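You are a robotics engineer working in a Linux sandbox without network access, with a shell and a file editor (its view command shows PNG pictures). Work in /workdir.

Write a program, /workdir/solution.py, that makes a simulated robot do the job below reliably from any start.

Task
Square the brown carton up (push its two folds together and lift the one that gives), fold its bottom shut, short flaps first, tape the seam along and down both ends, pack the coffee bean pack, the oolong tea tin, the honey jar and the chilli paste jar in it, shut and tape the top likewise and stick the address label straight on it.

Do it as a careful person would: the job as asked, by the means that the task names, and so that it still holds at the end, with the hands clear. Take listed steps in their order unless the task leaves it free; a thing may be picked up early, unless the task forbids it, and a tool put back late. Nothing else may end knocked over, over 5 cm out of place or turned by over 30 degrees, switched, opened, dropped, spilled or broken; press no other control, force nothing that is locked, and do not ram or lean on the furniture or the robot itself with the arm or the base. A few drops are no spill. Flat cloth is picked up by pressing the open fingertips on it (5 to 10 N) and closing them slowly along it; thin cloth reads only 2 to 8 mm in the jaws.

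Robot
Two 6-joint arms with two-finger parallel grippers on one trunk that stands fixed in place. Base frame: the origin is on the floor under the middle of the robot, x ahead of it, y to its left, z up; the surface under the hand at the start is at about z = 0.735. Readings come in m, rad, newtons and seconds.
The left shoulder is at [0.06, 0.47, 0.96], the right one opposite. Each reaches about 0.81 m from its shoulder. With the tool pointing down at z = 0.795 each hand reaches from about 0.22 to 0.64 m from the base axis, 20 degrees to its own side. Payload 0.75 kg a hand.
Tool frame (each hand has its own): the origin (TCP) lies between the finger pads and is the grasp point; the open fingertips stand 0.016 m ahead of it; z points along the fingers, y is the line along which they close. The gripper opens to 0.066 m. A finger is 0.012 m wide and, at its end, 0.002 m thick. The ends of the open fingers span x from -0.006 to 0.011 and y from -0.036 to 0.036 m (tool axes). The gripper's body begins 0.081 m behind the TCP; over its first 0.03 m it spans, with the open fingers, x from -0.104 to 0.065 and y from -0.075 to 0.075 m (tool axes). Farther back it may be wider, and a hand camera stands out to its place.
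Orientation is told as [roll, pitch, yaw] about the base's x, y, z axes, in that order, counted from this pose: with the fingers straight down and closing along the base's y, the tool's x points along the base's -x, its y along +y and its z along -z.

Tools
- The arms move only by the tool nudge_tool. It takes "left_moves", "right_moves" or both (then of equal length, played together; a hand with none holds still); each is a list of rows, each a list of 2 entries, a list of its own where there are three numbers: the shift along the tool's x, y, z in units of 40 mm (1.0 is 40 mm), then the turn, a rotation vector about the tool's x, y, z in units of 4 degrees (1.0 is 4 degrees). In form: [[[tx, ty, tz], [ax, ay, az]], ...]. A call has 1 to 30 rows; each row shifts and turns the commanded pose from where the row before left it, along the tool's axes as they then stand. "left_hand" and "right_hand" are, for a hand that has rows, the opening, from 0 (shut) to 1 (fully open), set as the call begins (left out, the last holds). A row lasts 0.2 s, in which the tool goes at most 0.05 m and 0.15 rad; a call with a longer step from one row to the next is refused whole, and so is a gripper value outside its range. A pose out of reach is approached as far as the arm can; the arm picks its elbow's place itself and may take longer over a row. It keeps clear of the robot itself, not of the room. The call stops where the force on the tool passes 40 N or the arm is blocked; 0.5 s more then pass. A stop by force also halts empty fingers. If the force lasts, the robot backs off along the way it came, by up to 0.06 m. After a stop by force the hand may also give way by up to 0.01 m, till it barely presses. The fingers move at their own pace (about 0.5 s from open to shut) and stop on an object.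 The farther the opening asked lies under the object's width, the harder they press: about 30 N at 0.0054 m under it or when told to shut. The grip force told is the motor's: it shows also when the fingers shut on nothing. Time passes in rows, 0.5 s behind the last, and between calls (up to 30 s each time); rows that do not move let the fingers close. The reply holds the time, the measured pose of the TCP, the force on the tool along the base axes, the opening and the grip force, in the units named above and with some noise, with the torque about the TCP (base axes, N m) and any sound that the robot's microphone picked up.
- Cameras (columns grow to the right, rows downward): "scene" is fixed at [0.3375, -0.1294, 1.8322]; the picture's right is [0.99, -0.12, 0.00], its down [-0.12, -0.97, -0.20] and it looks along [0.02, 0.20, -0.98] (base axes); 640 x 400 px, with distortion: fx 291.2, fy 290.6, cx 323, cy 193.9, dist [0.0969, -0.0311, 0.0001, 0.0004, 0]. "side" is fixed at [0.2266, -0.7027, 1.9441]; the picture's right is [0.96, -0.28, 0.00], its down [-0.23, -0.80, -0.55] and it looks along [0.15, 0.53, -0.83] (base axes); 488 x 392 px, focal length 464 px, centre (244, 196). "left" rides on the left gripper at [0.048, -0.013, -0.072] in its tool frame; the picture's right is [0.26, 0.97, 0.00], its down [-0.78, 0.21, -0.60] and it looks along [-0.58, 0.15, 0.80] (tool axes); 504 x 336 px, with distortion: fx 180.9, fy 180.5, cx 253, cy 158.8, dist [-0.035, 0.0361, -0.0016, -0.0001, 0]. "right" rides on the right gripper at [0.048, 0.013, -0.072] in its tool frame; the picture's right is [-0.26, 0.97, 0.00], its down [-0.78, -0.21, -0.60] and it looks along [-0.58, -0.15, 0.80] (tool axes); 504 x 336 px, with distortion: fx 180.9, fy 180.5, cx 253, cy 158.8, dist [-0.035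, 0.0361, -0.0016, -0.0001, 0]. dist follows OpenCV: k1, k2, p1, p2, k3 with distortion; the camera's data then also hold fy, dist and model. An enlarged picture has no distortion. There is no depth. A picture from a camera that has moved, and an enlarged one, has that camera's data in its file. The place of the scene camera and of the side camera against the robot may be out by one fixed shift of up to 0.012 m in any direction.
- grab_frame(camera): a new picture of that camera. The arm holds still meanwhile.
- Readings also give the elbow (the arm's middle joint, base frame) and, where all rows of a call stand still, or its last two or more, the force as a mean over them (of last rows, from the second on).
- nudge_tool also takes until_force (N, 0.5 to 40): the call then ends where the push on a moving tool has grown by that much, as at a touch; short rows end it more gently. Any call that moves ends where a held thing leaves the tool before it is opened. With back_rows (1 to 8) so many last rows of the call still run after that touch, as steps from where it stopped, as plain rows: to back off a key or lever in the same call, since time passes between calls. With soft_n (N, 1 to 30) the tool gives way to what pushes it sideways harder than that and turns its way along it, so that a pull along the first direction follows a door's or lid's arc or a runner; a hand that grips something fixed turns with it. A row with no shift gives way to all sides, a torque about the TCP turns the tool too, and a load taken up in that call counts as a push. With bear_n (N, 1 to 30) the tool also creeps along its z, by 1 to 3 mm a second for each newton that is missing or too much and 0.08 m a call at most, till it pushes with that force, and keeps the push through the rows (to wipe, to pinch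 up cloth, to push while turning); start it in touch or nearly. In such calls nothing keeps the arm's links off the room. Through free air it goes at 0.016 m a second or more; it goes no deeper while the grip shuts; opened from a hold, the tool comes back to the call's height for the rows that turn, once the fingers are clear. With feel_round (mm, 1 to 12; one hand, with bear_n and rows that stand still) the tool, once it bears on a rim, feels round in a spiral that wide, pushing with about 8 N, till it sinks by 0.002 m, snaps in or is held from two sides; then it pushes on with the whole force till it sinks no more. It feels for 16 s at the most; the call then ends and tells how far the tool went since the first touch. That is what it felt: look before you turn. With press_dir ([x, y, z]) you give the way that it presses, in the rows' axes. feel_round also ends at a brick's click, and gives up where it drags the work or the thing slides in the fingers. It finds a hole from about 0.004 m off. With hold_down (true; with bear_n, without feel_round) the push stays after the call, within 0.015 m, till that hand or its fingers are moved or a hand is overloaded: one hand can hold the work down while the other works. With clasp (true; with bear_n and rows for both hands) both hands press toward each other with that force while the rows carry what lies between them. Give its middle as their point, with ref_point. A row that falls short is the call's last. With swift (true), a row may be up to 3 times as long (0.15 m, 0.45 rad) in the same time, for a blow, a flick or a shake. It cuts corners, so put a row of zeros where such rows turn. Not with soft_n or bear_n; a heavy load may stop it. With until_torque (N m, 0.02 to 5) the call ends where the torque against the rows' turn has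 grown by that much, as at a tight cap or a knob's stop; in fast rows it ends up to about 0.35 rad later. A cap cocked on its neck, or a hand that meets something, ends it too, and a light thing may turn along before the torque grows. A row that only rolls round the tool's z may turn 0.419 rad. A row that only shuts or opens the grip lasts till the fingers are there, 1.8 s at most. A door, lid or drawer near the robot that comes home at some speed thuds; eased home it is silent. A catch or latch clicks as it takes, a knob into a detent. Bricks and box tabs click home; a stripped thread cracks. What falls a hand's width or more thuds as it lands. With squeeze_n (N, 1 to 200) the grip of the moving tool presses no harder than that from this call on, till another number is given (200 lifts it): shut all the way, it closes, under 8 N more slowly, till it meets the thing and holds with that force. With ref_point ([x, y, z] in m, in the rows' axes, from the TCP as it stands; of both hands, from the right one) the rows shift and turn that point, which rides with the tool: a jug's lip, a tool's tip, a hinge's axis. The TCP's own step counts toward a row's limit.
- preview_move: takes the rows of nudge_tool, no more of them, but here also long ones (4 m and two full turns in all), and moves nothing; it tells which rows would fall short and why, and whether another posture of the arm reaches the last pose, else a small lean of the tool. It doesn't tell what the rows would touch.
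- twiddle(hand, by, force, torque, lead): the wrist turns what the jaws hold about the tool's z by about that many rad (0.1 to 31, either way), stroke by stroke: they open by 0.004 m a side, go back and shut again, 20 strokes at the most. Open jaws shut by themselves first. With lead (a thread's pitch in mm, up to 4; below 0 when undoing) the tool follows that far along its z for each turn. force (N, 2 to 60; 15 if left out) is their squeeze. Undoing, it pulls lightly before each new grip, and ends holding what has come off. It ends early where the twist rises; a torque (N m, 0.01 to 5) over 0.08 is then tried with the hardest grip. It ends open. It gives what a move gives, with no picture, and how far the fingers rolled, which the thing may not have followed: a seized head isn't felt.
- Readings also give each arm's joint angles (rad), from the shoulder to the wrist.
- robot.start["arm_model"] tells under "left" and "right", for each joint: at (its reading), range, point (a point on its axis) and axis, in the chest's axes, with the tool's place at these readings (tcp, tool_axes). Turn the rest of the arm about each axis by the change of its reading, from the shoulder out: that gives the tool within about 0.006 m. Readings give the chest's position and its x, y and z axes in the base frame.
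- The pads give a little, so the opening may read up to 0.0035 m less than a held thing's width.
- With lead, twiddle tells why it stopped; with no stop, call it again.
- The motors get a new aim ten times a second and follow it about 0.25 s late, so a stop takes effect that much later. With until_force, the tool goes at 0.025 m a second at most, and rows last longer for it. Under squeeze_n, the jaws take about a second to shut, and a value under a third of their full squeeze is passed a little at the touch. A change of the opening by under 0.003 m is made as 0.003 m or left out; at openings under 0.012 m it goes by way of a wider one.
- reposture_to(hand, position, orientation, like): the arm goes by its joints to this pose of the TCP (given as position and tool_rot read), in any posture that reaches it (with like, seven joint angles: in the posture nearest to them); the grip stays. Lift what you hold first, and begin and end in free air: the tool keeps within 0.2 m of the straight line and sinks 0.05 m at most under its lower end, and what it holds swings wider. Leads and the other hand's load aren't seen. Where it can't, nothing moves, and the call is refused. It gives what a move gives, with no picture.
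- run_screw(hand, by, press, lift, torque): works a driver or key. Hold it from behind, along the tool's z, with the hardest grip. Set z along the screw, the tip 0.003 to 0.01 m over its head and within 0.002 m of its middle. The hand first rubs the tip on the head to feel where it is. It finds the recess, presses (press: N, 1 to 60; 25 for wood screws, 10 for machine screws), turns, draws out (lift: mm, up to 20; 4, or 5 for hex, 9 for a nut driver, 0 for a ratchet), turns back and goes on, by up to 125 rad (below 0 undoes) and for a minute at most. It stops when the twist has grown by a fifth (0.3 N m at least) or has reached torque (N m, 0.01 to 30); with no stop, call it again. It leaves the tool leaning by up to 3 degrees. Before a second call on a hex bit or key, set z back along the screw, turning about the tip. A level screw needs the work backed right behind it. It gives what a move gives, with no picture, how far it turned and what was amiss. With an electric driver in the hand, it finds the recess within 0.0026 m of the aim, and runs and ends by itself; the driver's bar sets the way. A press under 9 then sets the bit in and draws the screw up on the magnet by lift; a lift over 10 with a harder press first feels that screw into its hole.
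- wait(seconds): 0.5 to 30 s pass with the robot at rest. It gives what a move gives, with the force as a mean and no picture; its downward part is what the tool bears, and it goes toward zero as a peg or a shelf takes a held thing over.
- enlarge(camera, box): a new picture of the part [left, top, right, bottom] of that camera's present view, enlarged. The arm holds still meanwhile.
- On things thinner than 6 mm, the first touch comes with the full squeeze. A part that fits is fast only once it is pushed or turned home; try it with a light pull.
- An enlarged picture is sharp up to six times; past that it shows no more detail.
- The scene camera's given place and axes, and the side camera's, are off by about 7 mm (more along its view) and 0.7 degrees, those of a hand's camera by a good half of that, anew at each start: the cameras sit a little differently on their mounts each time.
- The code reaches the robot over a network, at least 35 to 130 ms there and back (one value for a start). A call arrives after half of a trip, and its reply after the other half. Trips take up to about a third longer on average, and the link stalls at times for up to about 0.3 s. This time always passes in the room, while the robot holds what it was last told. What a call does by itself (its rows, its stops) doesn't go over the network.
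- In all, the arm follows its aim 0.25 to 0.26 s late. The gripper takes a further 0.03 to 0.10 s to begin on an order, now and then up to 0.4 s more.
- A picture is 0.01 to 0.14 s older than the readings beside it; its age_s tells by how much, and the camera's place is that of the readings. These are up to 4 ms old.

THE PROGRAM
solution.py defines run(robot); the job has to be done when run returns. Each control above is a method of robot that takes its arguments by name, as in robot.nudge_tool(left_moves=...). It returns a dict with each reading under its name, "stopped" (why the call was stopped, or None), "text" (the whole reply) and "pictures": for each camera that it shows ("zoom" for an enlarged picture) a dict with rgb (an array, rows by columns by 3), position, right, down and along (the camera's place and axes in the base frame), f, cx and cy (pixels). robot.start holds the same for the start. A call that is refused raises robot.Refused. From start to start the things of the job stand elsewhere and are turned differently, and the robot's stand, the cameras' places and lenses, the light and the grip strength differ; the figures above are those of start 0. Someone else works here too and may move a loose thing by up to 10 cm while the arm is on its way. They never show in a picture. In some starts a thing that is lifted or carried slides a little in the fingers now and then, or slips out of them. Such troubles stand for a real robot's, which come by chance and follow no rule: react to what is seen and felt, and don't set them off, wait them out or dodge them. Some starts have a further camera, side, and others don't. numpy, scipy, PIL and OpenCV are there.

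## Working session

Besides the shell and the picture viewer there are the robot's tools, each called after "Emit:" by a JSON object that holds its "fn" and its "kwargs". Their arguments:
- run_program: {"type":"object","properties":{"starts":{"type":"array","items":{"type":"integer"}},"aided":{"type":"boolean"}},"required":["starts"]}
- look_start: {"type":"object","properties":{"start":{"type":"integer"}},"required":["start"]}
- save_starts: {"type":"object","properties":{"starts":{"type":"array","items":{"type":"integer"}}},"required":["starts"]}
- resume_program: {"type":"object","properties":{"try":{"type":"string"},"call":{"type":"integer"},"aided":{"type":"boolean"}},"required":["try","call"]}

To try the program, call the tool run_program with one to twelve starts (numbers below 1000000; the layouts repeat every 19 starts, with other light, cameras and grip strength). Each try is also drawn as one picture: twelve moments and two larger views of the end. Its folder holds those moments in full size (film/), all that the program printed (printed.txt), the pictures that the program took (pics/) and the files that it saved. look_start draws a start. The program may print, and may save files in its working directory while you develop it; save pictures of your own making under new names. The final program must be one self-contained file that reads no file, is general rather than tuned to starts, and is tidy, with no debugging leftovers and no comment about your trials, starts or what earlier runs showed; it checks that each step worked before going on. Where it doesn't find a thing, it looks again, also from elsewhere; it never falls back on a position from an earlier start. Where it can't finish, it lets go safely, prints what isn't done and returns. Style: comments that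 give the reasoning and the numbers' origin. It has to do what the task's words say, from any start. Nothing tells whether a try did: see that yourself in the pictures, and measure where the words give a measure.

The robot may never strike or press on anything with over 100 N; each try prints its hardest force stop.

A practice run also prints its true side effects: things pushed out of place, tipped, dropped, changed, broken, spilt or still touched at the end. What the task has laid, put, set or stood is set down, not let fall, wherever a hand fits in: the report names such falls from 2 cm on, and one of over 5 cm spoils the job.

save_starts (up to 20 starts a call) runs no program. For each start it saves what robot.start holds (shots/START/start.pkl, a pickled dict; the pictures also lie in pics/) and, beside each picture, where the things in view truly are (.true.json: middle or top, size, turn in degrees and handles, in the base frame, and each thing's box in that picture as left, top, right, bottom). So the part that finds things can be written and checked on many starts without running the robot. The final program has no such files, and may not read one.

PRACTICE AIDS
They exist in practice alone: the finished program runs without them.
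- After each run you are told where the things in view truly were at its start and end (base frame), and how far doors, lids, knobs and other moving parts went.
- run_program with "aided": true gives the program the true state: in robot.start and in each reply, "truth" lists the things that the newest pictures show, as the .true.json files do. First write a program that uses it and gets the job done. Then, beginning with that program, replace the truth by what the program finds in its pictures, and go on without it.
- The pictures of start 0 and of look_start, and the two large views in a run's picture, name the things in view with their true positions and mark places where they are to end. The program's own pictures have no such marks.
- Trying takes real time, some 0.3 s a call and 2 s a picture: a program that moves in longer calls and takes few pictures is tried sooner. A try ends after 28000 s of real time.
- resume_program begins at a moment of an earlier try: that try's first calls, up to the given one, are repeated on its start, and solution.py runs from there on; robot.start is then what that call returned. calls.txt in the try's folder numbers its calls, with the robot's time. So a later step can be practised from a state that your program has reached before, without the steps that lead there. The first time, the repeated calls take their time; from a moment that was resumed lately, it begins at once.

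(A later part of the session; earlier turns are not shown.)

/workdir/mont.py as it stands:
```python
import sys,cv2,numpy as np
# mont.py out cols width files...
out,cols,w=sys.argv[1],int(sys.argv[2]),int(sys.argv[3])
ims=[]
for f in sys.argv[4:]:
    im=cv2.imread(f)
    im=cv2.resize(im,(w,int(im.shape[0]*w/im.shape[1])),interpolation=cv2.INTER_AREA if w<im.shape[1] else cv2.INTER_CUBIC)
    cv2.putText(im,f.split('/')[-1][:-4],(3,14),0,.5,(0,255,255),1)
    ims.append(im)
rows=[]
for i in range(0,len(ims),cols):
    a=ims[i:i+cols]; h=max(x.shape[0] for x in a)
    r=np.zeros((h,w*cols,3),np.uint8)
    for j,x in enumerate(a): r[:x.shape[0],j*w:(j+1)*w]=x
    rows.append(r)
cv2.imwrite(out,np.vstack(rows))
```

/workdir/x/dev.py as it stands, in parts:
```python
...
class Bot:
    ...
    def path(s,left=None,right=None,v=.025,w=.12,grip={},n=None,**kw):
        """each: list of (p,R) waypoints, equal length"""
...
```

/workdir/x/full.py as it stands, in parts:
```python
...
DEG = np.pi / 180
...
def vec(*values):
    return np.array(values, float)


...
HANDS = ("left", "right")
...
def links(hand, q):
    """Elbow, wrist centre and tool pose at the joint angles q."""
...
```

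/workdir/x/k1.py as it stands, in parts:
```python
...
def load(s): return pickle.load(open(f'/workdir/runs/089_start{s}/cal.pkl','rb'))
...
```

```bash
cd /workdir; for s in 1 3 5 7 10 13 15 16; do echo == $s; grep -E "STOCK|CAL|!!" runs/090_start$s/log.txt | cut -c1-200; done
```

```text
== 1
   STOCK carton 0.98 [ 0.3689 -0.0429  0.74  ] 2.3
   STOCK gun 0.94 [ 0.4577 -0.2832  0.764 ] -1.1
   STOCK label 0.96 [ 0.3846 -0.452   0.81  ] -0.2
   STOCK coffee bean pack 0.93 [0.322 0.375 0.74 ] 69.0
   STOCK chilli paste jar 0.94 [0.438 0.427 0.74 ] 0.0
   STOCK honey jar 0.9 [0.406 0.343 0.74 ] 0.0
   STOCK oolong tea tin 0.84 [0.352 0.459 0.74 ] 0.0
   !! ['the left forearm leant on something, up to 26 N', 'stopped in row 3 (left hand): the arm was blocked; the commanded pose is now the measured one']
   CAL 5564 [60, 60, 60, 60, 60, 60, 60, 60, 60, 60, 36, 60, 57, 60, 42, 43, 53, 60, 60, 19, 52, 30, 31, 60] 12 0.37 [-2. -3.  0.] [ 0.03 -0.13  0.39]
   CAL 5564 [60, 60, 60, 60, 60, 60, 60, 60, 60, 60, 60, 60, 60, 60, 60, 60, 60, 60, 60, 60, 60, 60, 60, 60] 12 0.42 [-3. -2. -1.] [-0.01 -0.14  0.42]
   STOCK carton 0.98 [ 0.3731 -0.0455  0.74  ] 2.8
   STOCK gun 0.94 [ 0.4633 -0.2849  0.764 ] -0.6
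   STOCK label 0.95 [ 0.392 -0.454  0.81 ] 0.0
   STOCK coffee bean pack 0.91 [0.322 0.371 0.74 ] 69.0
   STOCK chilli paste jar 0.42 [0.439 0.42  0.74 ] 0.0
   STOCK honey jar 0.9 [0.407 0.341 0.74 ] 0.0
   STOCK oolong tea tin 0.45 [0.353 0.456 0.74 ] 0.0
== 3
   STOCK carton 0.99 [ 0.3734 -0.0699  0.74  ] -0.7
   STOCK gun 0.89 [ 0.453  -0.3072  0.764 ] 2.2
   STOCK label 0.97 [ 0.3964 -0.471   0.81  ] 0.3
   STOCK coffee bean pack 0.96 [0.516 0.222 0.74 ] 9.0
   STOCK chilli paste jar 0.73 [0.412 0.297 0.74 ] 0.0
   STOCK honey jar 0.91 [0.501 0.31  0.74 ] 0.0
   STOCK oolong tea tin 0.75 [0.426 0.209 0.74 ] 0.0
   !! ["right hand out of reach, approached as far as the arm can: row 10 (row 10: the arm can't take that pose from this posture; short by 0.013 m and 0.07 rad)"]
   !! ['reposture']
   CAL 5209 [41, 60, 60, 60, 60, 60, 60, 19, 58, 57, 35, 60, 50, 60, 60, 60, 60, 60, 60, 37, 60, 60, 33, 60] 12 0.39 [ 9.  4. -2.] [ 0.41  0.45 -0.39]
   CAL 5209 [60, 60, 60, 60, 60, 60, 60, 57, 60, 60, 60, 60, 60, 60, 60, 60, 60, 60, 60, 60, 60, 60, 60, 60] 12 0.51 [ 9.  2. -2.] [ 0.49  0.41 -0.39]
   STOCK carton 0.99 [ 0.3729 -0.0607  0.74  ] -1.2
   STOCK gun 0.87 [ 0.45  -0.297  0.764] 1.5
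   STOCK label 0.98 [ 0.3927 -0.4587  0.81  ] -0.3
   STOCK coffee bean pack 0.96 [0.518 0.228 0.74 ] 6.0
   STOCK chilli paste jar 0.74 [0.416 0.305 0.74 ] 0.0
   STOCK honey jar 0.91 [0.504 0.317 0.74 ] 0.0
   STOCK oolong tea tin 0.74 [0.428 0.217 0.74 ] 0.0
== 5
   STOCK carton 0.99 [0.4173 0.0099 0.74  ] -12.2
   STOCK gun 0.88 [ 0.5264 -0.2479  0.764 ] 1.1
   STOCK label 0.96 [ 0.4591 -0.3977  0.81  ] -0.4
   STOCK coffee bean pack 0.97 [0.462 0.453 0.74 ] 0.0
   STOCK chilli paste jar 0.77 [0.554 0.363 0.74 ] 0.0
   STOCK honey jar 0.91 [0.462 0.362 0.74 ] 0.0
   STOCK oolong tea tin 0.25 [0.467 0.453 0.74 ] 0.0
== 7
   STOCK carton 0.97 [0.3751 0.0583 0.74  ] -0.8
   STOCK gun 0.83 [ 0.4664 -0.1765  0.764 ] 4.2
   STOCK label 0.93 [ 0.4069 -0.3493  0.81  ] -0.6
   STOCK coffee bean pack 0.94 [0.386 0.532 0.74 ] 150.0
   STOCK chilli paste jar 0.72 [0.423 0.409 0.74 ] 0.0
   STOCK honey jar 0.87 [0.343 0.451 0.74 ] 0.0
   STOCK oolong tea tin 0.2 [0.378 0.514 0.74 ] 0.0
== 10
   STOCK carton 0.95 [0.4307 0.1053 0.74  ] 0.6
   STOCK gun 0.88 [ 0.497  -0.1552  0.764 ] 1.4
   STOCK label 0.94 [ 0.4325 -0.3015  0.81  ] 0.3
   STOCK coffee bean pack 0.94 [0.477 0.544 0.74 ] 51.0
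   STOCK chilli paste jar 0.74 [0.351 0.53  0.74 ] 0.0
   STOCK honey jar 0.91 [0.406 0.599 0.74 ] 0.0
   STOCK oolong tea tin 0.61 [0.42  0.475 0.74 ] 0.0
   CAL 5388 [60, 46, 57, 60, 46, 60, 53, 24, 60, 49, 19, 51, 60, 60, 35, 16, 43, 30, 60, 45, 55, 50, 40, 60] 12 0.44 [10. -3.  7.] [ 0.09 -0.32 -0.77]
   CAL 5388 [60, 60, 60, 60, 60, 60, 60, 60, 60, 60, 60, 60, 60, 60, 60, 33, 60, 60, 60, 60, 60, 60, 60, 60] 12 0.54 [10. -3.  7.] [ 0.07 -0.34 -0.74]
   STOCK carton 0.98 [0.4463 0.1001 0.74  ] 0.1
   STOCK gun 0.92 [ 0.5105 -0.1639  0.764 ] 0.2
   STOCK label 0.95 [ 0.443  -0.3104  0.81  ] -0.3
   STOCK coffee bean pack 0.94 [0.499 0.541 0.74 ] 51.0
   STOCK chilli paste jar 0.73 [0.372 0.528 0.74 ] 0.0
   STOCK honey jar 0.92 [0.428 0.597 0.74 ] 0.0
   STOCK oolong tea tin 0.63 [0.441 0.472 0.74 ] 0.0
== 13
   STOCK carton 0.98 [0.3815 0.1851 0.74  ] -3.0
   STOCK gun 0.88 [ 0.4632 -0.0779  0.764 ] -1.9
   STOCK label 0.96 [ 0.397  -0.2366  0.81  ] -0.4
   STOCK coffee bean pack 0.94 [0.339 0.643 0.74 ] 168.0
   STOCK chilli paste jar 0.73 [0.411 0.534 0.74 ] 0.0
   STOCK honey jar 0.93 [0.321 0.551 0.74 ] 0.0
   STOCK oolong tea tin 0.42 [0.429 0.624 0.74 ] 0.0
   CAL 5461 [29, 60, 60, 31, 46, 60, 47, 35, 60, 60, 44, 60, 60, 60, 60, 60, 56, 60, 52, 60, 60, 60, 60, 60] 12 0.4 [  6. -12.  -6.] [-0.46  0.57  0.11]
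   CAL 5461 [60, 60, 60, 60, 60, 60, 60, 60, 60, 60, 60, 60, 60, 60, 60, 60, 52, 60, 60, 60, 60, 60, 60, 60] 12 0.45 [  6. -11.  -5.] [-0.5   0.57  0.13]
   STOCK carton 0.97 [0.3757 0.1639 0.74  ] -2.7
   STOCK gun 0.86 [ 0.4582 -0.0962  0.764 ] -1.5
   STOCK label 0.97 [ 0.3928 -0.2552  0.81  ] -0.4
   STOCK coffee bean pack 0.94 [0.333 0.617 0.74 ] 168.0
   STOCK chilli paste jar 0.77 [0.404 0.511 0.74 ] 0.0
   STOCK honey jar 0.91 [0.315 0.527 0.74 ] 0.0
   STOCK oolong tea tin 0.44 [0.422 0.599 0.74 ] 0.0
== 15
   STOCK carton 0.99 [0.4514 0.0931 0.74  ] 3.1
   STOCK gun 0.92 [ 0.5066 -0.1595  0.764 ] 3.3
   STOCK label 0.91 [ 0.462  -0.3159  0.81  ] -0.4
   STOCK coffee bean pack 1.0 [0.527 0.477 0.74 ] 108.0
   STOCK chilli paste jar 0.86 [0.469 0.363 0.74 ] 0.0
   STOCK honey jar 0.89 [0.44  0.448 0.74 ] 0.0
   STOCK oolong tea tin 0.65 [0.555 0.391 0.74 ] 0.0
   !! ["right hand out of reach, approached as far as the arm can: row 10 (row 10: the arm can't take that pose from this posture; short by 0.013 m and 0.07 rad)"]
   !! ['reposture']
   CAL 6884 [38, 55, 60, 38, 60, 60, 60, 41, 60, 60, 21, 48, 30, 36, 49, 37, 28, 53, 41, 45, 40, 16, 34] 12 0.45 [-15.  11.  -1.] [-0.06  0.51 -0.08]
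   CAL 6884 [60, 60, 60, 60, 60, 60, 60, 60, 60, 60, 60, 60, 60, 60, 60, 28, 56, 60, 60, 60, 60, 60, 53, 60] 12 0.55 [-14.  10.  -2.] [-0.03  0.57 -0.07]
   STOCK carton 0.99 [0.4263 0.1025 0.74  ] 3.0
   STOCK gun 0.92 [ 0.4811 -0.1488  0.764 ] 3.0
   STOCK label 0.91 [ 0.437  -0.3049  0.81  ] 0.4
   STOCK coffee bean pack 1.01 [0.502 0.485 0.74 ] 108.0
   STOCK chilli paste jar 0.88 [0.444 0.371 0.74 ] 0.0
   STOCK honey jar 0.88 [0.415 0.456 0.74 ] 0.0
   STOCK oolong tea tin 0.65 [0.53  0.399 0.74 ] 0.0
== 16
   STOCK carton 0.98 [0.4066 0.0625 0.74  ] -2.7
   STOCK gun 0.81 [ 0.4726 -0.1754  0.764 ] 0.6
   STOCK label 0.93 [ 0.4354 -0.3331  0.81  ] 0.4
   STOCK coffee bean pack 0.95 [0.428 0.425 0.74 ] 15.0
   STOCK chilli paste jar 0.82 [0.54  0.364 0.74 ] 0.0
   STOCK honey jar 0.9 [0.453 0.338 0.74 ] 0.0
   STOCK oolong tea tin 0.52 [0.417 0.414 0.74 ] 0.0
   !! ["right hand out of reach, approached as far as the arm can: row 10 (row 10: the arm can't take that pose from this posture; short by 0.012 m and 0.07 rad)"]
   !! ['reposture']
   CAL 4960 [54, 60, 60, 60, 60, 60, 60, 51, 60, 60, 25, 60, 44, 60, 60, 60, 60, 60, 60, 43, 60, 60, 42, 60] 12 0.44 [ 1. -8.  9.] [-0.41 -0.2   0.25]
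   CAL 4960 [60, 60, 60, 60, 60, 60, 60, 60, 60, 60, 60, 60, 60, 60, 60, 60, 60, 60, 60, 60, 60, 60, 60, 60] 12 0.5 [ 1. -8.  8.] [-0.41 -0.19  0.23]
   STOCK carton 0.99 [0.4127 0.046  0.74  ] -2.5
   STOCK gun 0.85 [ 0.4812 -0.1936  0.764 ] 1.3
   STOCK label 0.94 [ 0.445 -0.353  0.81 ] 0.0
   STOCK coffee bean pack 0.93 [0.433 0.413 0.74 ] 15.0
   STOCK chilli paste jar 0.8 [0.546 0.352 0.74 ] 0.0
   STOCK honey jar 0.91 [0.458 0.326 0.74 ] 0.0
   STOCK oolong tea tin 0.54 [0.422 0.402 0.74 ] 0.0
```

```bash
cd /workdir && cat x/k1.py x/k11.py x/k10.py; ls runs/090_start5 runs/090_start5/pics; cat x/e_square2.py x/e_overbend.py
```

```text
from full import *
S=[0,2,4,6,8,9,11,12,14,17,18,28]
def load(s): return pickle.load(open(f'/workdir/runs/089_start{s}/cal.pkl','rb'))
if __name__=='__main__':
  G=flat_grid(vec(.52,.12,TABLE),(.36,.8))
  out=[]
  for s in S:
    d=load(s); o=np.zeros(G.shape,np.uint8); t=time.time()
    for v in d['scene']:
        im,ok=v.top_view(G); o[ok]=im[ok]
    print(s,len(d['scene']),d['cams'].given.pose[0],d['cams'].given.focal,time.time()-t,d['scene'][0].rgb.shape)
    cv2.imwrite(f'/workdir/v/o{s}.png',o[::-1,::-1,::-1])
from k1 import *
import full
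full.P=lambda *a:print(*a,flush=True)
d=load(12); c=d['cams']; c.survey=lambda:d['scene']; e=Eyes.__new__(Eyes); e.rig=c.rig; e.room=Room(); e.cameras=c; e.at={}
t,H=e.take_stock(); print(np.unique(np.round(H[np.isfinite(H)],3),return_counts=True), e.room.things['tray'])
rig=c.rig; rig.room=e.room; rig.room.put("all", BASE, (vec(0.6, 0, 0.78), vec(0.6, 1, 0.05)), (vec(0.8, 0, 0.87), vec(0.17, 0.8, 0.17)))
for h in HANDS: print([round(float(rig.gaps(h,[q],('left','right'),.066)[0]),3) for q in c.POSTURES])
for h in HANDS: print([np.round(p,2) for p in postures(h,(vec(.14,.7*SIDE[h],1.12),rot_z(.8*SIDE[h])@DOWN))])
from k8 import *
def grp(z): return np.select([z<TABLE+.001,z<TABLE+.0055,z<TABLE+.0115,z<TABLE+.02,z<.8],[0,1,2,3,4],5)
for s in [int(a) for a in sys.argv[1:]] or S:
    c,sights=pickle.load(open(f'cal_{s}.pkl','rb')); c.fit(sights,np.zeros(48)); d=load(s)
    # height offsets by group, with cameras fixed -> alternate a few times
    dz=np.zeros(6); units=np.zeros(48)
    def moved(dz): return [(h,q,w,r,c.given.lifted(sp,sp[:,2:]+dz[grp(sp[:,2])][:,None]) if 0 else c.given.pose[0]+(sp-c.given.pose[0])*((sp[:,2:]+dz[grp(sp[:,2])][:,None]-c.given.pose[0][2])/(sp[:,2:]-c.given.pose[0][2]))) for h,q,w,r,sp in sights]
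    for it in range(3):
        def res(x):
            out=[]
            for h,q,w,r,sp in moved(np.r_[0,x]):
                at,ax=c.hand_pose(h,q); out.append(directions((c.corrected(sp)-at)@ax)-r)
            return np.concatenate(out).ravel()*200
        dz[1:]=least_squares(lambda x:res(x/1000),dz[1:]*1000,loss='cauchy').x/1000; units,left=c.fit(moved(dz),units)
    n=np.bincount(np.concatenate([grp(x[4][:,2]) for x in sights]),minlength=6)
    for v in d['scene']: v.pose=c.scene_pose(v.pose)
    table,wood,R,edge,solids,H=detect(d['scene']); T={**{k:v for k,v in truths(s).items()},**{t['name']:mine(t) for t in d['truth']}}
    Rc=rot_z((T['brown carton']['yaw']+90)*DEG); A={n:vec(*T[n]['centre']) for n in GOODS}; A['label']=vec(*T['address label']['centre']); A['flat']=vec(*T['brown carton']['centre'])+Rc@vec(0,-.075,0)
    g=T['red tape gun']; A['gun']=vec(*g['centre'])-rot_z(g['yaw']*DEG)@vec(-.036,-.0095,0)
    names=list(A); a=np.array([A[k][:2] for k in names]); b=np.array([R[k][0][:2] for k in names])
    f=lambda x:(a@rot_z(x[2])[:2,:2].T+x[:2]-b).ravel()*1000; x=least_squares(f,np.zeros(3),loss='soft_l1').x
    print(s,'dz',np.round(dz*1e3,1),n,round(left*181,2),'frame',np.round(x[:2]*1e3),round(x[2]/DEG,2),'base',*[np.round(c.rig.arms[h].base*1e3) for h in HANDS])
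    print('    err',' '.join(f'{k[:4]} {-e[0]:.1f},{-e[1]:.1f}' for k,e in zip(names,f(x).reshape(-1,2))),'| yaw flat %.1f gun %.1f lab %.1f cof %.1f tray %.0f'%tuple(wrap(heading(R[k][1][:,0])-x[2]-t*DEG,p)/DEG for k,t,p in (('flat',T['brown carton']['yaw']+90,np.pi),('gun',g['yaw'],7),('label',T['address label']['yaw']+90,np.pi),('coffee bean pack',T['coffee bean pack']['yaw'],np.pi),('tray',T['coffee bean pack']['yaw'],np.pi/2))),flush=True)
runs/090_start5:
calls.txt
film
film.png
log.txt
pics
printed.txt
solution.py

runs/090_start5/pics:
000_left.json
000_left.png
000_right.json
000_right.png
000_scene.json
000_scene.png
000_side.json
000_side.png
004_zoom.json
004_zoom.png
005_zoom.json
005_zoom.png
006_zoom.json
006_zoom.png
007_zoom.json
007_zoom.png
008_zoom.json
008_zoom.png
009_zoom.json
009_zoom.png
010_zoom.json
010_zoom.png
011_zoom.json
011_zoom.png
012_zoom.json
012_zoom.png
013_zoom.json
013_zoom.png
import full
def run(robot):
    rig=devrig(robot,7); full.log_move=lambda *a:None
    c=rig.robot.truth['brown carton'];e1=rot_z(c['yaw']*DEG)@X; e2=np.cross(Z,e1); O=vec(*c['centre'][:2],TABLE)-e1*.11
    M=O+e1*.2+Z*.1+e2*.03
    CL=vec(-.005,.033,TIP); CR=vec(0,-.033,TIP)
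    COR=np.array([[x,y,TIP] for x in(-.006,.007) for y in(-.035,-.033,.033,.035)])
    def RR(p,t,pitch=0):
        return posed(rot(e1*pitch*DEG)@axes_zx(-Z*np.cos(t*DEG)-e1*np.sin(t*DEG),-e2),CR,p)
    def RL(p,t=28,psi=45,lean=0):
        n=rot_z(-psi*DEG)@e1
        R=rot(-e2*lean*DEG)@axes_zy(-Z*np.cos(t*DEG)+n*np.sin(t*DEG),-n)
        return posed(R,CL,p-Z*((COR-CL)@R[2]).min())
    def tips():
        a=place(rig.pose('left'),CL)-O;b=place(rig.pose('right'),CR)-O
        return np.round([a@e1*1e3,a[2]*1e3,b@e1*1e3,b[2]*1e3],1),rig.force('left'),rig.force('right')
    def show(tag):
        T=rig.robot.truth;c=T['brown carton'];P('  ',tag,*tips(),T['left wall']['now'],c['foot_top_z'],c['centre'],c['yaw'],c['tilt'],rig.reading['stopped'])
        return T['left wall']['now']
    for h,p in (('left',RL(O-e1*.012+Z*.1)),('right',RR(O+e1*.38+Z*.1,15))):
        rig.swing(h,rig.arms[h].solve(p,rig.arms[h].goal)); rig.settle(h)
    rig.move({'left':RL(O-e1*.008+Z*.015),'right':RR(O+e1*.376+Z*.015,15)}); rig.settle(*HANDS)
    rig.move({'left':RL(O-e1*.006-Z*.002),'right':RR(O+e1*.375-Z*.002,15)},step=.005); show('touch')
    z0=place(rig.pose('right'),CR)[2]-TABLE; zl=place(rig.pose('left'),CL)[2]-TABLE
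    rig.move({'left':RL(O-e1*.004+Z*(zl+.001)),'right':RR(O+e1*.373+Z*(z0+.0082),15)},step=.005); rig.settle('right',point=CR,within=vec(.002,.0015,.0007),rounds=8)
    show('down')
    def at(th,s,dx,dl,dr,lz,tl=(),tr=(15,)):
        return RL(O+e2*dx+e1*(s+dl)+Z*lz,*tl),RR(O+e2*dx+e1*(s+.22)+Z*.0035+(e1*np.cos(th*DEG)+Z*np.sin(th*DEG))*(.15-dr),*tr)
    lz=zl+.001
    rig.move({'left':at(2,.003,0,.008,0,lz)[0]},step=.004); show('push')
    for a in ((2,.003,0,.012,.008,lz),(7,.003,0,.013,.012,lz),(12,0.003,0,.012,.013,lz),(20,0.003,0,.009,.011,.003),(30,.02,.01,.006,.008,.004,(28,65,5)),(45,.05,.025,.004,.007,.004,(22,85,18),(15,5)),(60,.08,.045,.002,.006,.004,(10,90,28),(15,12)),(75,.1,.045,0,.005,.004,(0,90,35),(15,20)),(84,.1,.045,-.001,.004,.004,(0,90,40),(12,25))):
        l,r=at(*a); rig.move({'left':l,'right':r},step=.006); th=show(a[:2])
        if a[0]==20 and th<8 and not os.environ.get('DRY'): return
    snap(rig,M,cam='side'); ck(rig,'open',O=O,e1=e1)
    l,r=at(86,.1,.045,-.001,.003,.004,(0,90,40),(3,25)); rig.move({'right':r},step=.004,turn=.04); show('press')
    rig.move({'left':[shifted(l,-e1*.02),shifted(l,-e1*.04+Z*.15)]},step=.015); show('left away')
    snap(rig,M,cam='side'); ck(rig,'held',O=O,e1=e1)
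    for n,t in rig.robot.truth.items():
        if 'now' in t: P(n,t)
import full
def run(robot):
    rig,ex=resume(robot,'023_start7','held'); full.log_move=lambda *a:None
    O,e1=ex['O'],ex['e1']; e2=np.cross(Z,e1); CR=vec(0,-.033,TIP); M=vec(.4,.05,.85)
    def RR(p,t,pitch=0): return posed(rot(e1*pitch*DEG)@axes_zx(-Z*np.cos(t*DEG)-e1*np.sin(t*DEG),-e2),CR,p)
    def at(th,dr,t=3): return RR(O+e2*.045+e1*.32+Z*.0035+(e1*np.cos(th*DEG)+Z*np.sin(th*DEG))*(.15-dr),t,25)
    def show(tag):
        P('  ',tag,np.round(place(rig.pose('right'),CR),3),rig.force('right'),wall(rig),rig.robot.truth.get('right wall',{}).get('pivot'),rig.reading['stopped'])
    rig.move({'left':shifted(rig.goal('left'),Y*.12+Z*.08)})
    for th in (95,105,115,125,133,137):
        rig.move({'right':at(th,.002)},step=.006); show(th)
    snap(rig,M,cam='side')
    for th,dr in ((125,.002),(110,.001),(100,0),(92,-.002),(88,-.006)):
        rig.move({'right':at(th,dr)},step=.006); show(th)
    rig.move({'right':shifted(rig.goal('right'),Z*.03)},step=.006); show('off')
    rig.move({'right':shifted(rig.goal('right'),Z*.08-Y*.08)}); snap(rig,M,cam='side'); ck(rig,'square')
```

```bash
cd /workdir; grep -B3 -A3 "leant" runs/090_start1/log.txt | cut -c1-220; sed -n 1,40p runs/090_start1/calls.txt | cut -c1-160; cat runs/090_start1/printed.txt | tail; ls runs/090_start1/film
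```

```text
   STOCK oolong tea tin 0.84 [0.352 0.459 0.74 ] 0.0
   CHOICE park 1.0 0.8
#54 t=101.1 l [0.14 0.7  1.12] e[ 245 -284 -196] r[-34.   37.4  -2. ] F[-2.6 -0.1  0.7] w0.066 0.0 q[-0.11  0.45  1.65  0.47  1.79  0.58]
   !! ['the left forearm leant on something, up to 26 N', 'stopped in row 3 (left hand): the arm was blocked; the commanded pose is now the measured one']
   CHOICE park 1.0 0.8
   CAL 5564 [60, 60, 60, 60, 60, 60, 60, 60, 60, 60, 36, 60, 57, 60, 42, 43, 53, 60, 60, 19, 52, 30, 31, 60] 12 0.37 [-2. -3.  0.] [ 0.03 -0.13  0.39]
   CAL 5564 [60, 60, 60, 60, 60, 60, 60, 60, 60, 60, 60, 60, 60, 60, 60, 60, 60, 60, 60, 60, 60, 60, 60, 60] 12 0.42 [-3. -2. -1.] [-0.01 -0.14  0.42]
1 3.6 s nudge_tool
2 8.4 s nudge_tool
3 8.6 s enlarge
4 8.7 s enlarge
5 8.8 s enlarge
6 8.9 s enlarge
7 9.1 s enlarge
8 9.2 s enlarge
9 9.3 s enlarge
10 9.4 s enlarge
11 9.6 s enlarge
12 9.8 s enlarge
13 21.8 s nudge_tool
14 22.9 s wait
15 23.0 s grab_frame
16 27.4 s nudge_tool
17 28.5 s wait
18 28.6 s grab_frame
19 31.9 s nudge_tool
20 33.0 s wait
21 33.1 s grab_frame
22 38.1 s nudge_tool
23 39.2 s wait
24 39.4 s grab_frame
25 44.6 s nudge_tool
26 45.7 s wait
27 45.8 s grab_frame
28 51.0 s nudge_tool
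29 52.1 s wait
30 52.2 s grab_frame
31 55.9 s nudge_tool
32 57.0 s wait
33 57.1 s grab_frame
34 63.9 s nudge_tool
35 67.5 s nudge_tool
36 68.6 s wait
37 68.7 s grab_frame
38 72.4 s nudge_tool
39 73.5 s wait
40 73.6 s grab_frame
00_0s.png
01_22s.png
02_38s.png
03_51s.png
04_64s.png
05_85s.png
06_99s.png
07_121s.png
08_135s.png
09_156s.png
10_214s.png
11_223s.png
```

```bash
cd /workdir && cat x/k8.py | head -60; cat runs/090_start5/pics/004_zoom.json
```

```text
from k1 import *
import full
full.P=lambda *a:print(*a,flush=True)
from k2 import tips
def draw(plan,img,pts,c=(0,255,0)):
    h=cv2.convexHull(np.int32(np.round(plan.pixels(pts)*16))); cv2.polylines(img,[h],True,c,1,cv2.LINE_AA,4)
def detect(V):
    table=Plan(V,vec(.52,.12,TABLE),(.36,.8)); wood=wood_tints(Plan(V,vec(.48,.1,TABLE),(.17,.5))); R={}
    R['flat']=find_flat(V,wood,vec(.45,.1),(.3,.45))[1]; R['gun']=find_gun(V,wood,vec(.48,-.2),(.28,.3))[1]; R['label']=find_label(V,wood,vec(.45,-.35),(.17,.25))[1]
    for n in GOODS: R[n]=find_good(V,wood,vec(.47,.45),(.22,.28),n)[1]
    R['tray']=find_tray(V,wood,np.mean([R[n][0] for n in GOODS],0)); R['leaflet']=find_leaflet(table,wood); edge=find_edge(table,wood)
    solids=[placed(R['flat'],block(0,FLAT)),placed(R['gun'],np.r_[circle(Z*.03,.055),circle(-Z*.03,.055),block(ROLLER,vec(.013,.013,.03))]),placed(R['gun'],block(vec(-.125,-.01,0),vec(.068,.03,.03))),
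      placed(R['label'],block(vec(.026,0,-.0375),vec(.06,.06,.0375))),placed(R['label'],block(0,LABEL)),placed(R['tray'],block(0,TRAY))]
    solids+=[placed(R[n],block(Z*g[2]/2,vec(*g[:3])/2)) for n,g in GOODS.items()]
    if R['leaflet']: solids.append(placed((R['leaflet'][0],R['leaflet'][1]@rot_y(28*DEG)),block(vec(0,0,.15),vec(.002,.215,.15))))
    seen=Colours(table.rgb,wood); w=((np.abs(seen.yellow)<.15)&(np.abs(seen.warm)<.2)&(seen.light>-.7))&table.shown
    bare=grown(grown(w,10),-10)&~grown(table.cover(solids),4)&(table.grid[...,0]>edge+.005); bare[[0,-1]]=bare[:,[0,-1]]=False
    H=np.where(bare,TABLE,np.nan); K=np.where(bare,0,-1)
    u=(table.grid-R['flat'][0])@R['flat'][1]
    flat=grown(table.cover(solids[:1]),-3)&~grown(table.cover(solids[1:]),4); H[flat]=(TABLE+.007+.0052*np.clip((FLAT[1]-u[...,1])/.15,0,1))[flat]
    H[grown(table.cover([placed(R['tray'],block(0,vec(.078,.078,0)))]),-2)&~grown(table.cover(solids[6:]),4)]=TRAY_FLOOR
    H[grown(table.cover([placed(R['label'],block(0,LABEL))]),-3)]=LABEL_HEIGHT
    H[grown(table.cover([placed(R['gun'],circle(Z*GUN_HALF,.054))]),-3)]=TABLE+2*GUN_HALF
    return table,wood,R,edge,solids,H
if __name__=='__main__':
 for s in [int(a) for a in sys.argv[1:]] or S:
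    d=load(s); V=d['scene']; c=d['cams']; t=time.time()
    table,wood,R,edge,solids,bare=detect(V)
    img=table.rgb.copy(); img[np.isnan(bare)]//=2
    for p in solids: draw(table,img,p)
    cv2.imwrite(f'/tmp/d{s}.png',img[::-1,::-1,::-1][:640,150:1550]); print(s,'edge',round(edge,3),round(R['label'][0][0]+.026-.195,3))
    sights,left=c.calibrate(table,bare,d['hand']); a=tips(c); pickle.dump((c,sights),open(f'/workdir/x/cal_{s}.pkl','wb'))
    h=[]
    for k in (0,1): c.fit(sights[k::2],np.zeros(48)); h.append(tips(c))
    print('   halves mm',np.round(np.abs(h[0]-h[1]).max(0)*1e3,1),'t',round(time.time()-t),flush=True)
{"position": [0.2287, 0.0616, 1.8222], "right": [-0.1321, -0.9912, 0.0], "down": [-0.9746, 0.1298, -0.1825], "along": [0.1809, -0.0241, -0.9832], "f": 1246.7, "cx": -153.1, "cy": 189.2, "age_s": 0.104}
```

View /workdir/runs/090_start1/film/06_99s.png

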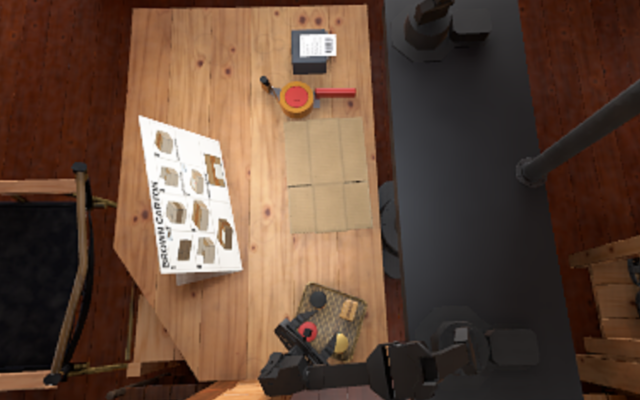

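```bash
cd /workdir && sed -n 44,60p runs/090_start1/calls.txt | cut -c1-160; python3 - <<'E'
import sys; sys.path.insert(0,'x')
from full import *
job,tr,pic=pickle.load(open('runs/090_start1/ready.pkl','rb'))
for h in HANDS: print(h,np.round(job.rig.arms[h].offset/DEG,1),job.rig.arms[h].base)
a=job.rig.arms['left']; q=vec(-0.11,0.45,1.65,0.47,1.79,0.58)
print(links('left',q+a.offset))
for s in (3,10,13,15,16):
    job,tr,pic=pickle.load(open(f'runs/090_start{s}/ready.pkl','rb'))
    print(s,*[np.round(job.rig.arms[h].offset/DEG,1) for h in HANDS])
E
```

```text
44 78.3 s nudge_tool
45 85.1 s nudge_tool
46 91.7 s nudge_tool
47 92.5 s nudge_tool
48 94.2 s nudge_tool
49 95.3 s wait
50 95.4 s grab_frame
51 98.8 s nudge_tool
52 99.9 s wait
53 100.0 s grab_frame
54 101.1 s nudge_tool
55 104.8 s nudge_tool
56 105.9 s wait
57 106.0 s grab_frame
58 110.6 s nudge_tool
59 111.7 s wait
60 111.8 s grab_frame
left [-0.6 -0.2  0.1  1.   2.5 -1.1] [ 0.0011 -0.0004 -0.0011]
right [ 0.3 -0.3  0.3 -0.2  0.3  0.8] [-0.0007  0.0008 -0.0019]
(array([0.2421, 0.492 , 1.2048]), array([0.4996, 0.523 , 1.054 ]), (array([0.3807, 0.4174, 0.9326]), array([[-0.4364, -0.6754, -0.5945],
       [-0.4218,  0.7372, -0.5279],
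       [ 0.7948,  0.0204, -0.6066]])))
3 [ 0.1  0.1 -0.   0.4 -1.3  2.5] [ 0.2  0.2  0.  -1.7  0.2 -1.5]
10 [-0.2 -0.3  0.4  1.9 -2.3  6.1] [ 0.1  0.4  0.1 -2.1  0.5  1. ]
13 [ 0.5  0.1  0.3 -0.9 -1.5 -0.7] [-1.3 -0.2 -0.3  3.6  1.3 -2.6]
15 [ 1.2  0.2 -0.2 -3.6  2.6 -0.1] [-1.6 -0.3  0.4  5.3  1.4  0.2]
16 [-1.3  0.4 -0.2  2.7  1.8  1.9] [-0.3 -0.4  0.1  2.6 -0.6  1.9]
```

```bash
cd /workdir && ls runs/090_start1/pics | tr '\n' ' '; python3 mont.py v/m.png 3 520 runs/090_start1/pics/000_side.png runs/090_start1/pics/000_left.png runs/090_start1/pics/053_left.png runs/090_start1/pics/015_left.png runs/090_start1/pics/018_left.png runs/090_start1/film/11_223s.png
```

```text
000_left.json 000_left.png 000_right.json 000_right.png 000_scene.json 000_scene.png 000_side.json 000_side.png 004_zoom.json 004_zoom.png 005_zoom.json 005_zoom.png 006_zoom.json 006_zoom.png 007_zoom.json 007_zoom.png 008_zoom.json 008_zoom.png 009_zoom.json 009_zoom.png 010_zoom.json 010_zoom.png 011_zoom.json 011_zoom.png 012_zoom.json 012_zoom.png 013_zoom.json 013_zoom.png 017_left.json 017_left.png 021_left.json 021_left.png 025_left.json 025_left.png 029_left.json 029_left.png 033_left.json 033_left.png 037_left.json 037_left.png 041_left.json 041_left.png 046_left.json 046_left.png 050_left.json 050_left.png 053_left.json 053_left.png 063_left.json 063_left.png 067_left.json 067_left.png 072_right.json 072_right.png 076_right.json 076_right.png 079_right.json 079_right.png 083_right.json 083_right.png 087_right.json 087_right.png 091_right.json 091_right.png 094_right.json 094_right.png 099_right.json 099_right.png 103_right.json 103_right.png 106_right.json 106_right.png 115_right.json 115_right.png 118_right.json 118_right.png 120_zoom.json 120_zoom.png 122_zoom.json 122_zoom.png 123_zoom.json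 123_zoom.png 124_zoom.json 124_zoom.png 125_zoom.json 125_zoom.png 126_zoom.json 126_zoom.png 127_zoom.json 127_zoom.png 128_zoom.json 128_zoom.png 129_zoom.json 129_zoom.png 130_zoom.json 130_zoom.png 131_scene.json 131_scene.png [ WARN:0@0.042] global loadsave.cpp:275 findDecoder imread_('runs/090_start1/pics/015_left.png'): can't open/read file: check file path/integrity
Traceback (most recent call last):
  File "/workdir/mont.py", line 7, in <module>
    im=cv2.resize(im,(w,int(im.shape[0]*w/im.shape[1])),interpolation=cv2.INTER_AREA if w<im.shape[1] else cv2.INTER_CUBIC)
                            ^^^^^^^^
AttributeError: 'NoneType' object has no attribute 'shape'
```

View /workdir/v/m.png

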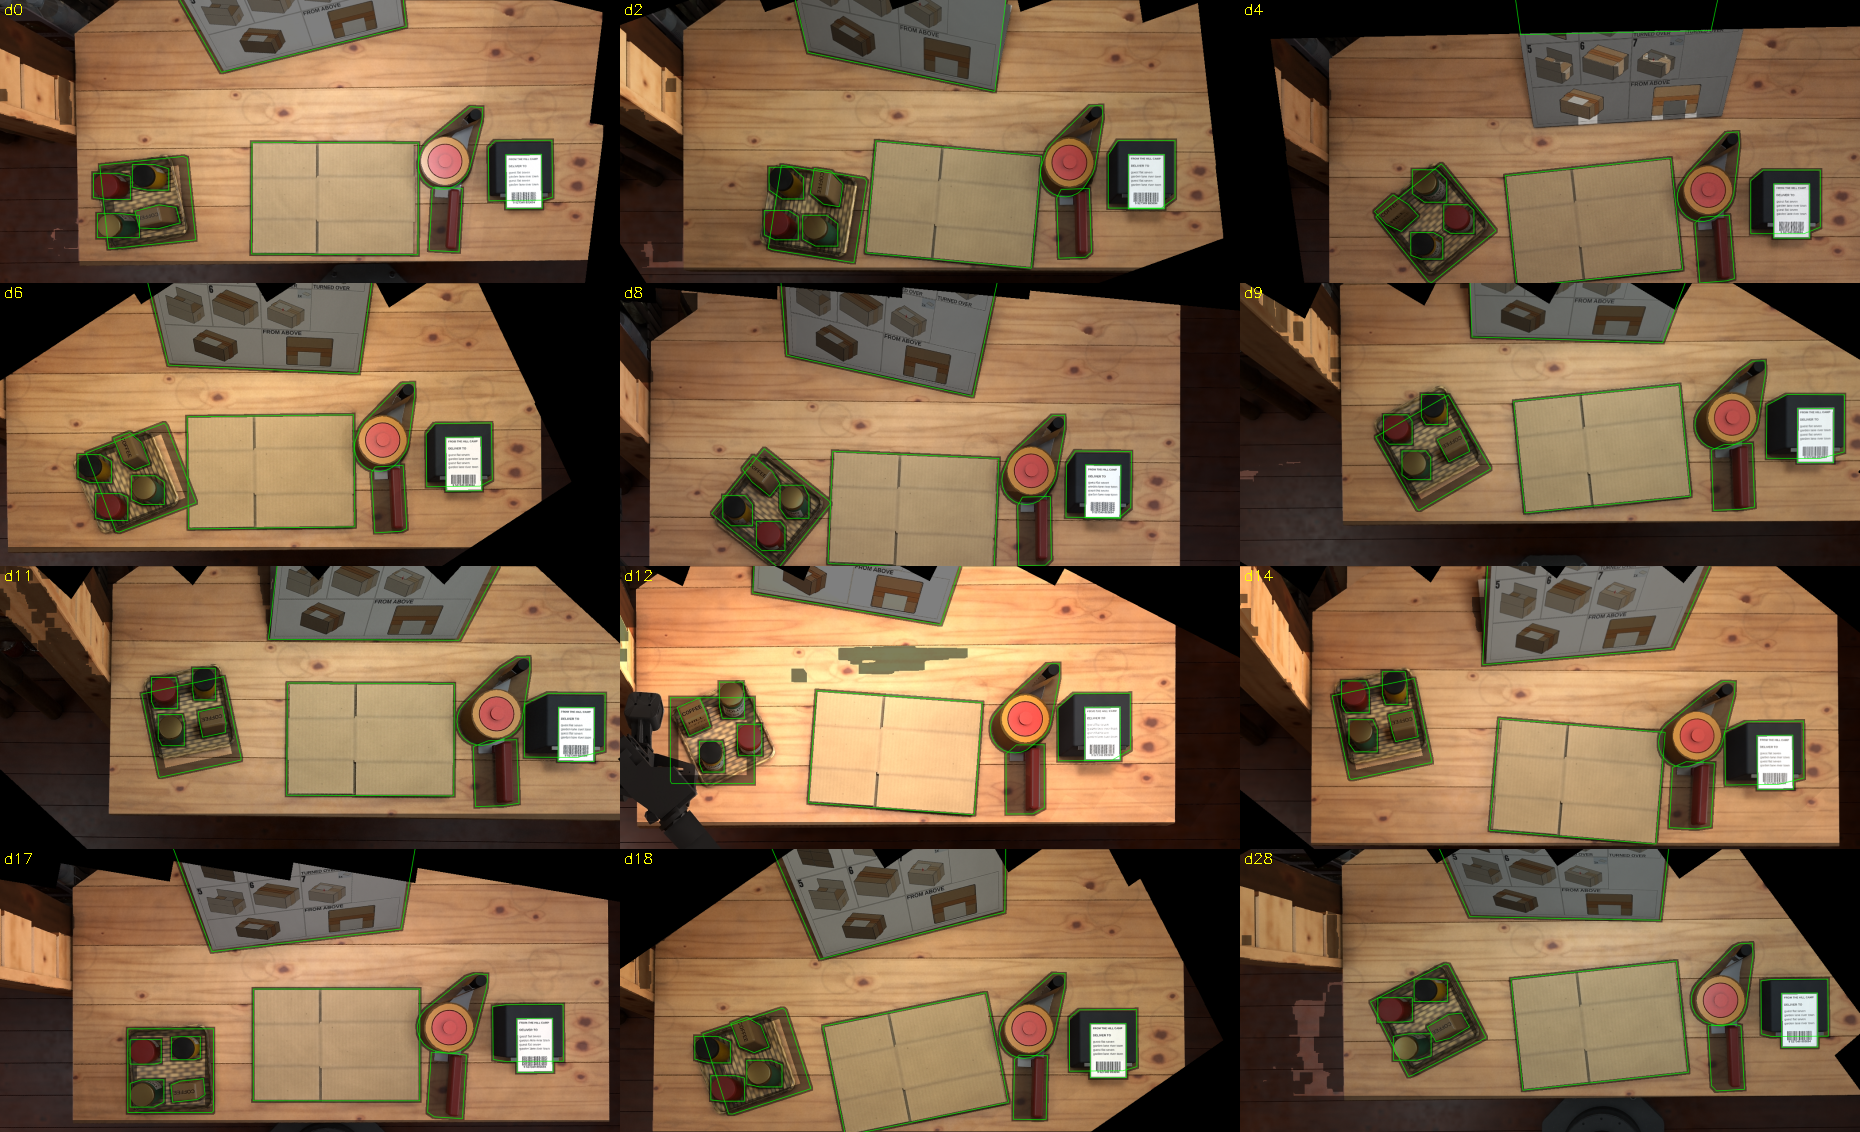

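```bash
cd /workdir && p=runs/090_start1/pics; python3 mont.py v/m.png 3 500 $p/000_side.png $p/000_left.png $p/053_left.png $p/041_left.png $p/067_left.png $p/131_scene.png; cat $p/000_side.json $p/000_scene.json
```

```text
{"position": [0.2579, -0.7042, 1.5162], "right": [0.9749, -0.2228, 0.0], "down": [-0.1693, -0.7404, -0.6505], "along": [0.145, 0.6341, -0.7595], "f": 379.0, "cx": 244.0, "cy": 196.0, "age_s": 0.081}{"position": [0.3945, 0.4052, 2.1311], "right": [-0.9995, 0.0307, 0.0], "down": [0.0296, 0.9638, -0.265], "along": [-0.0081, -0.2648, -0.9643], "f": 465.3, "cx": 323.0, "cy": 193.9, "fy": 464.4, "dist": [0.0969, -0.0311, 0.0001, 0.0004, 0], "model": "radial", "age_s": 0.095}
```

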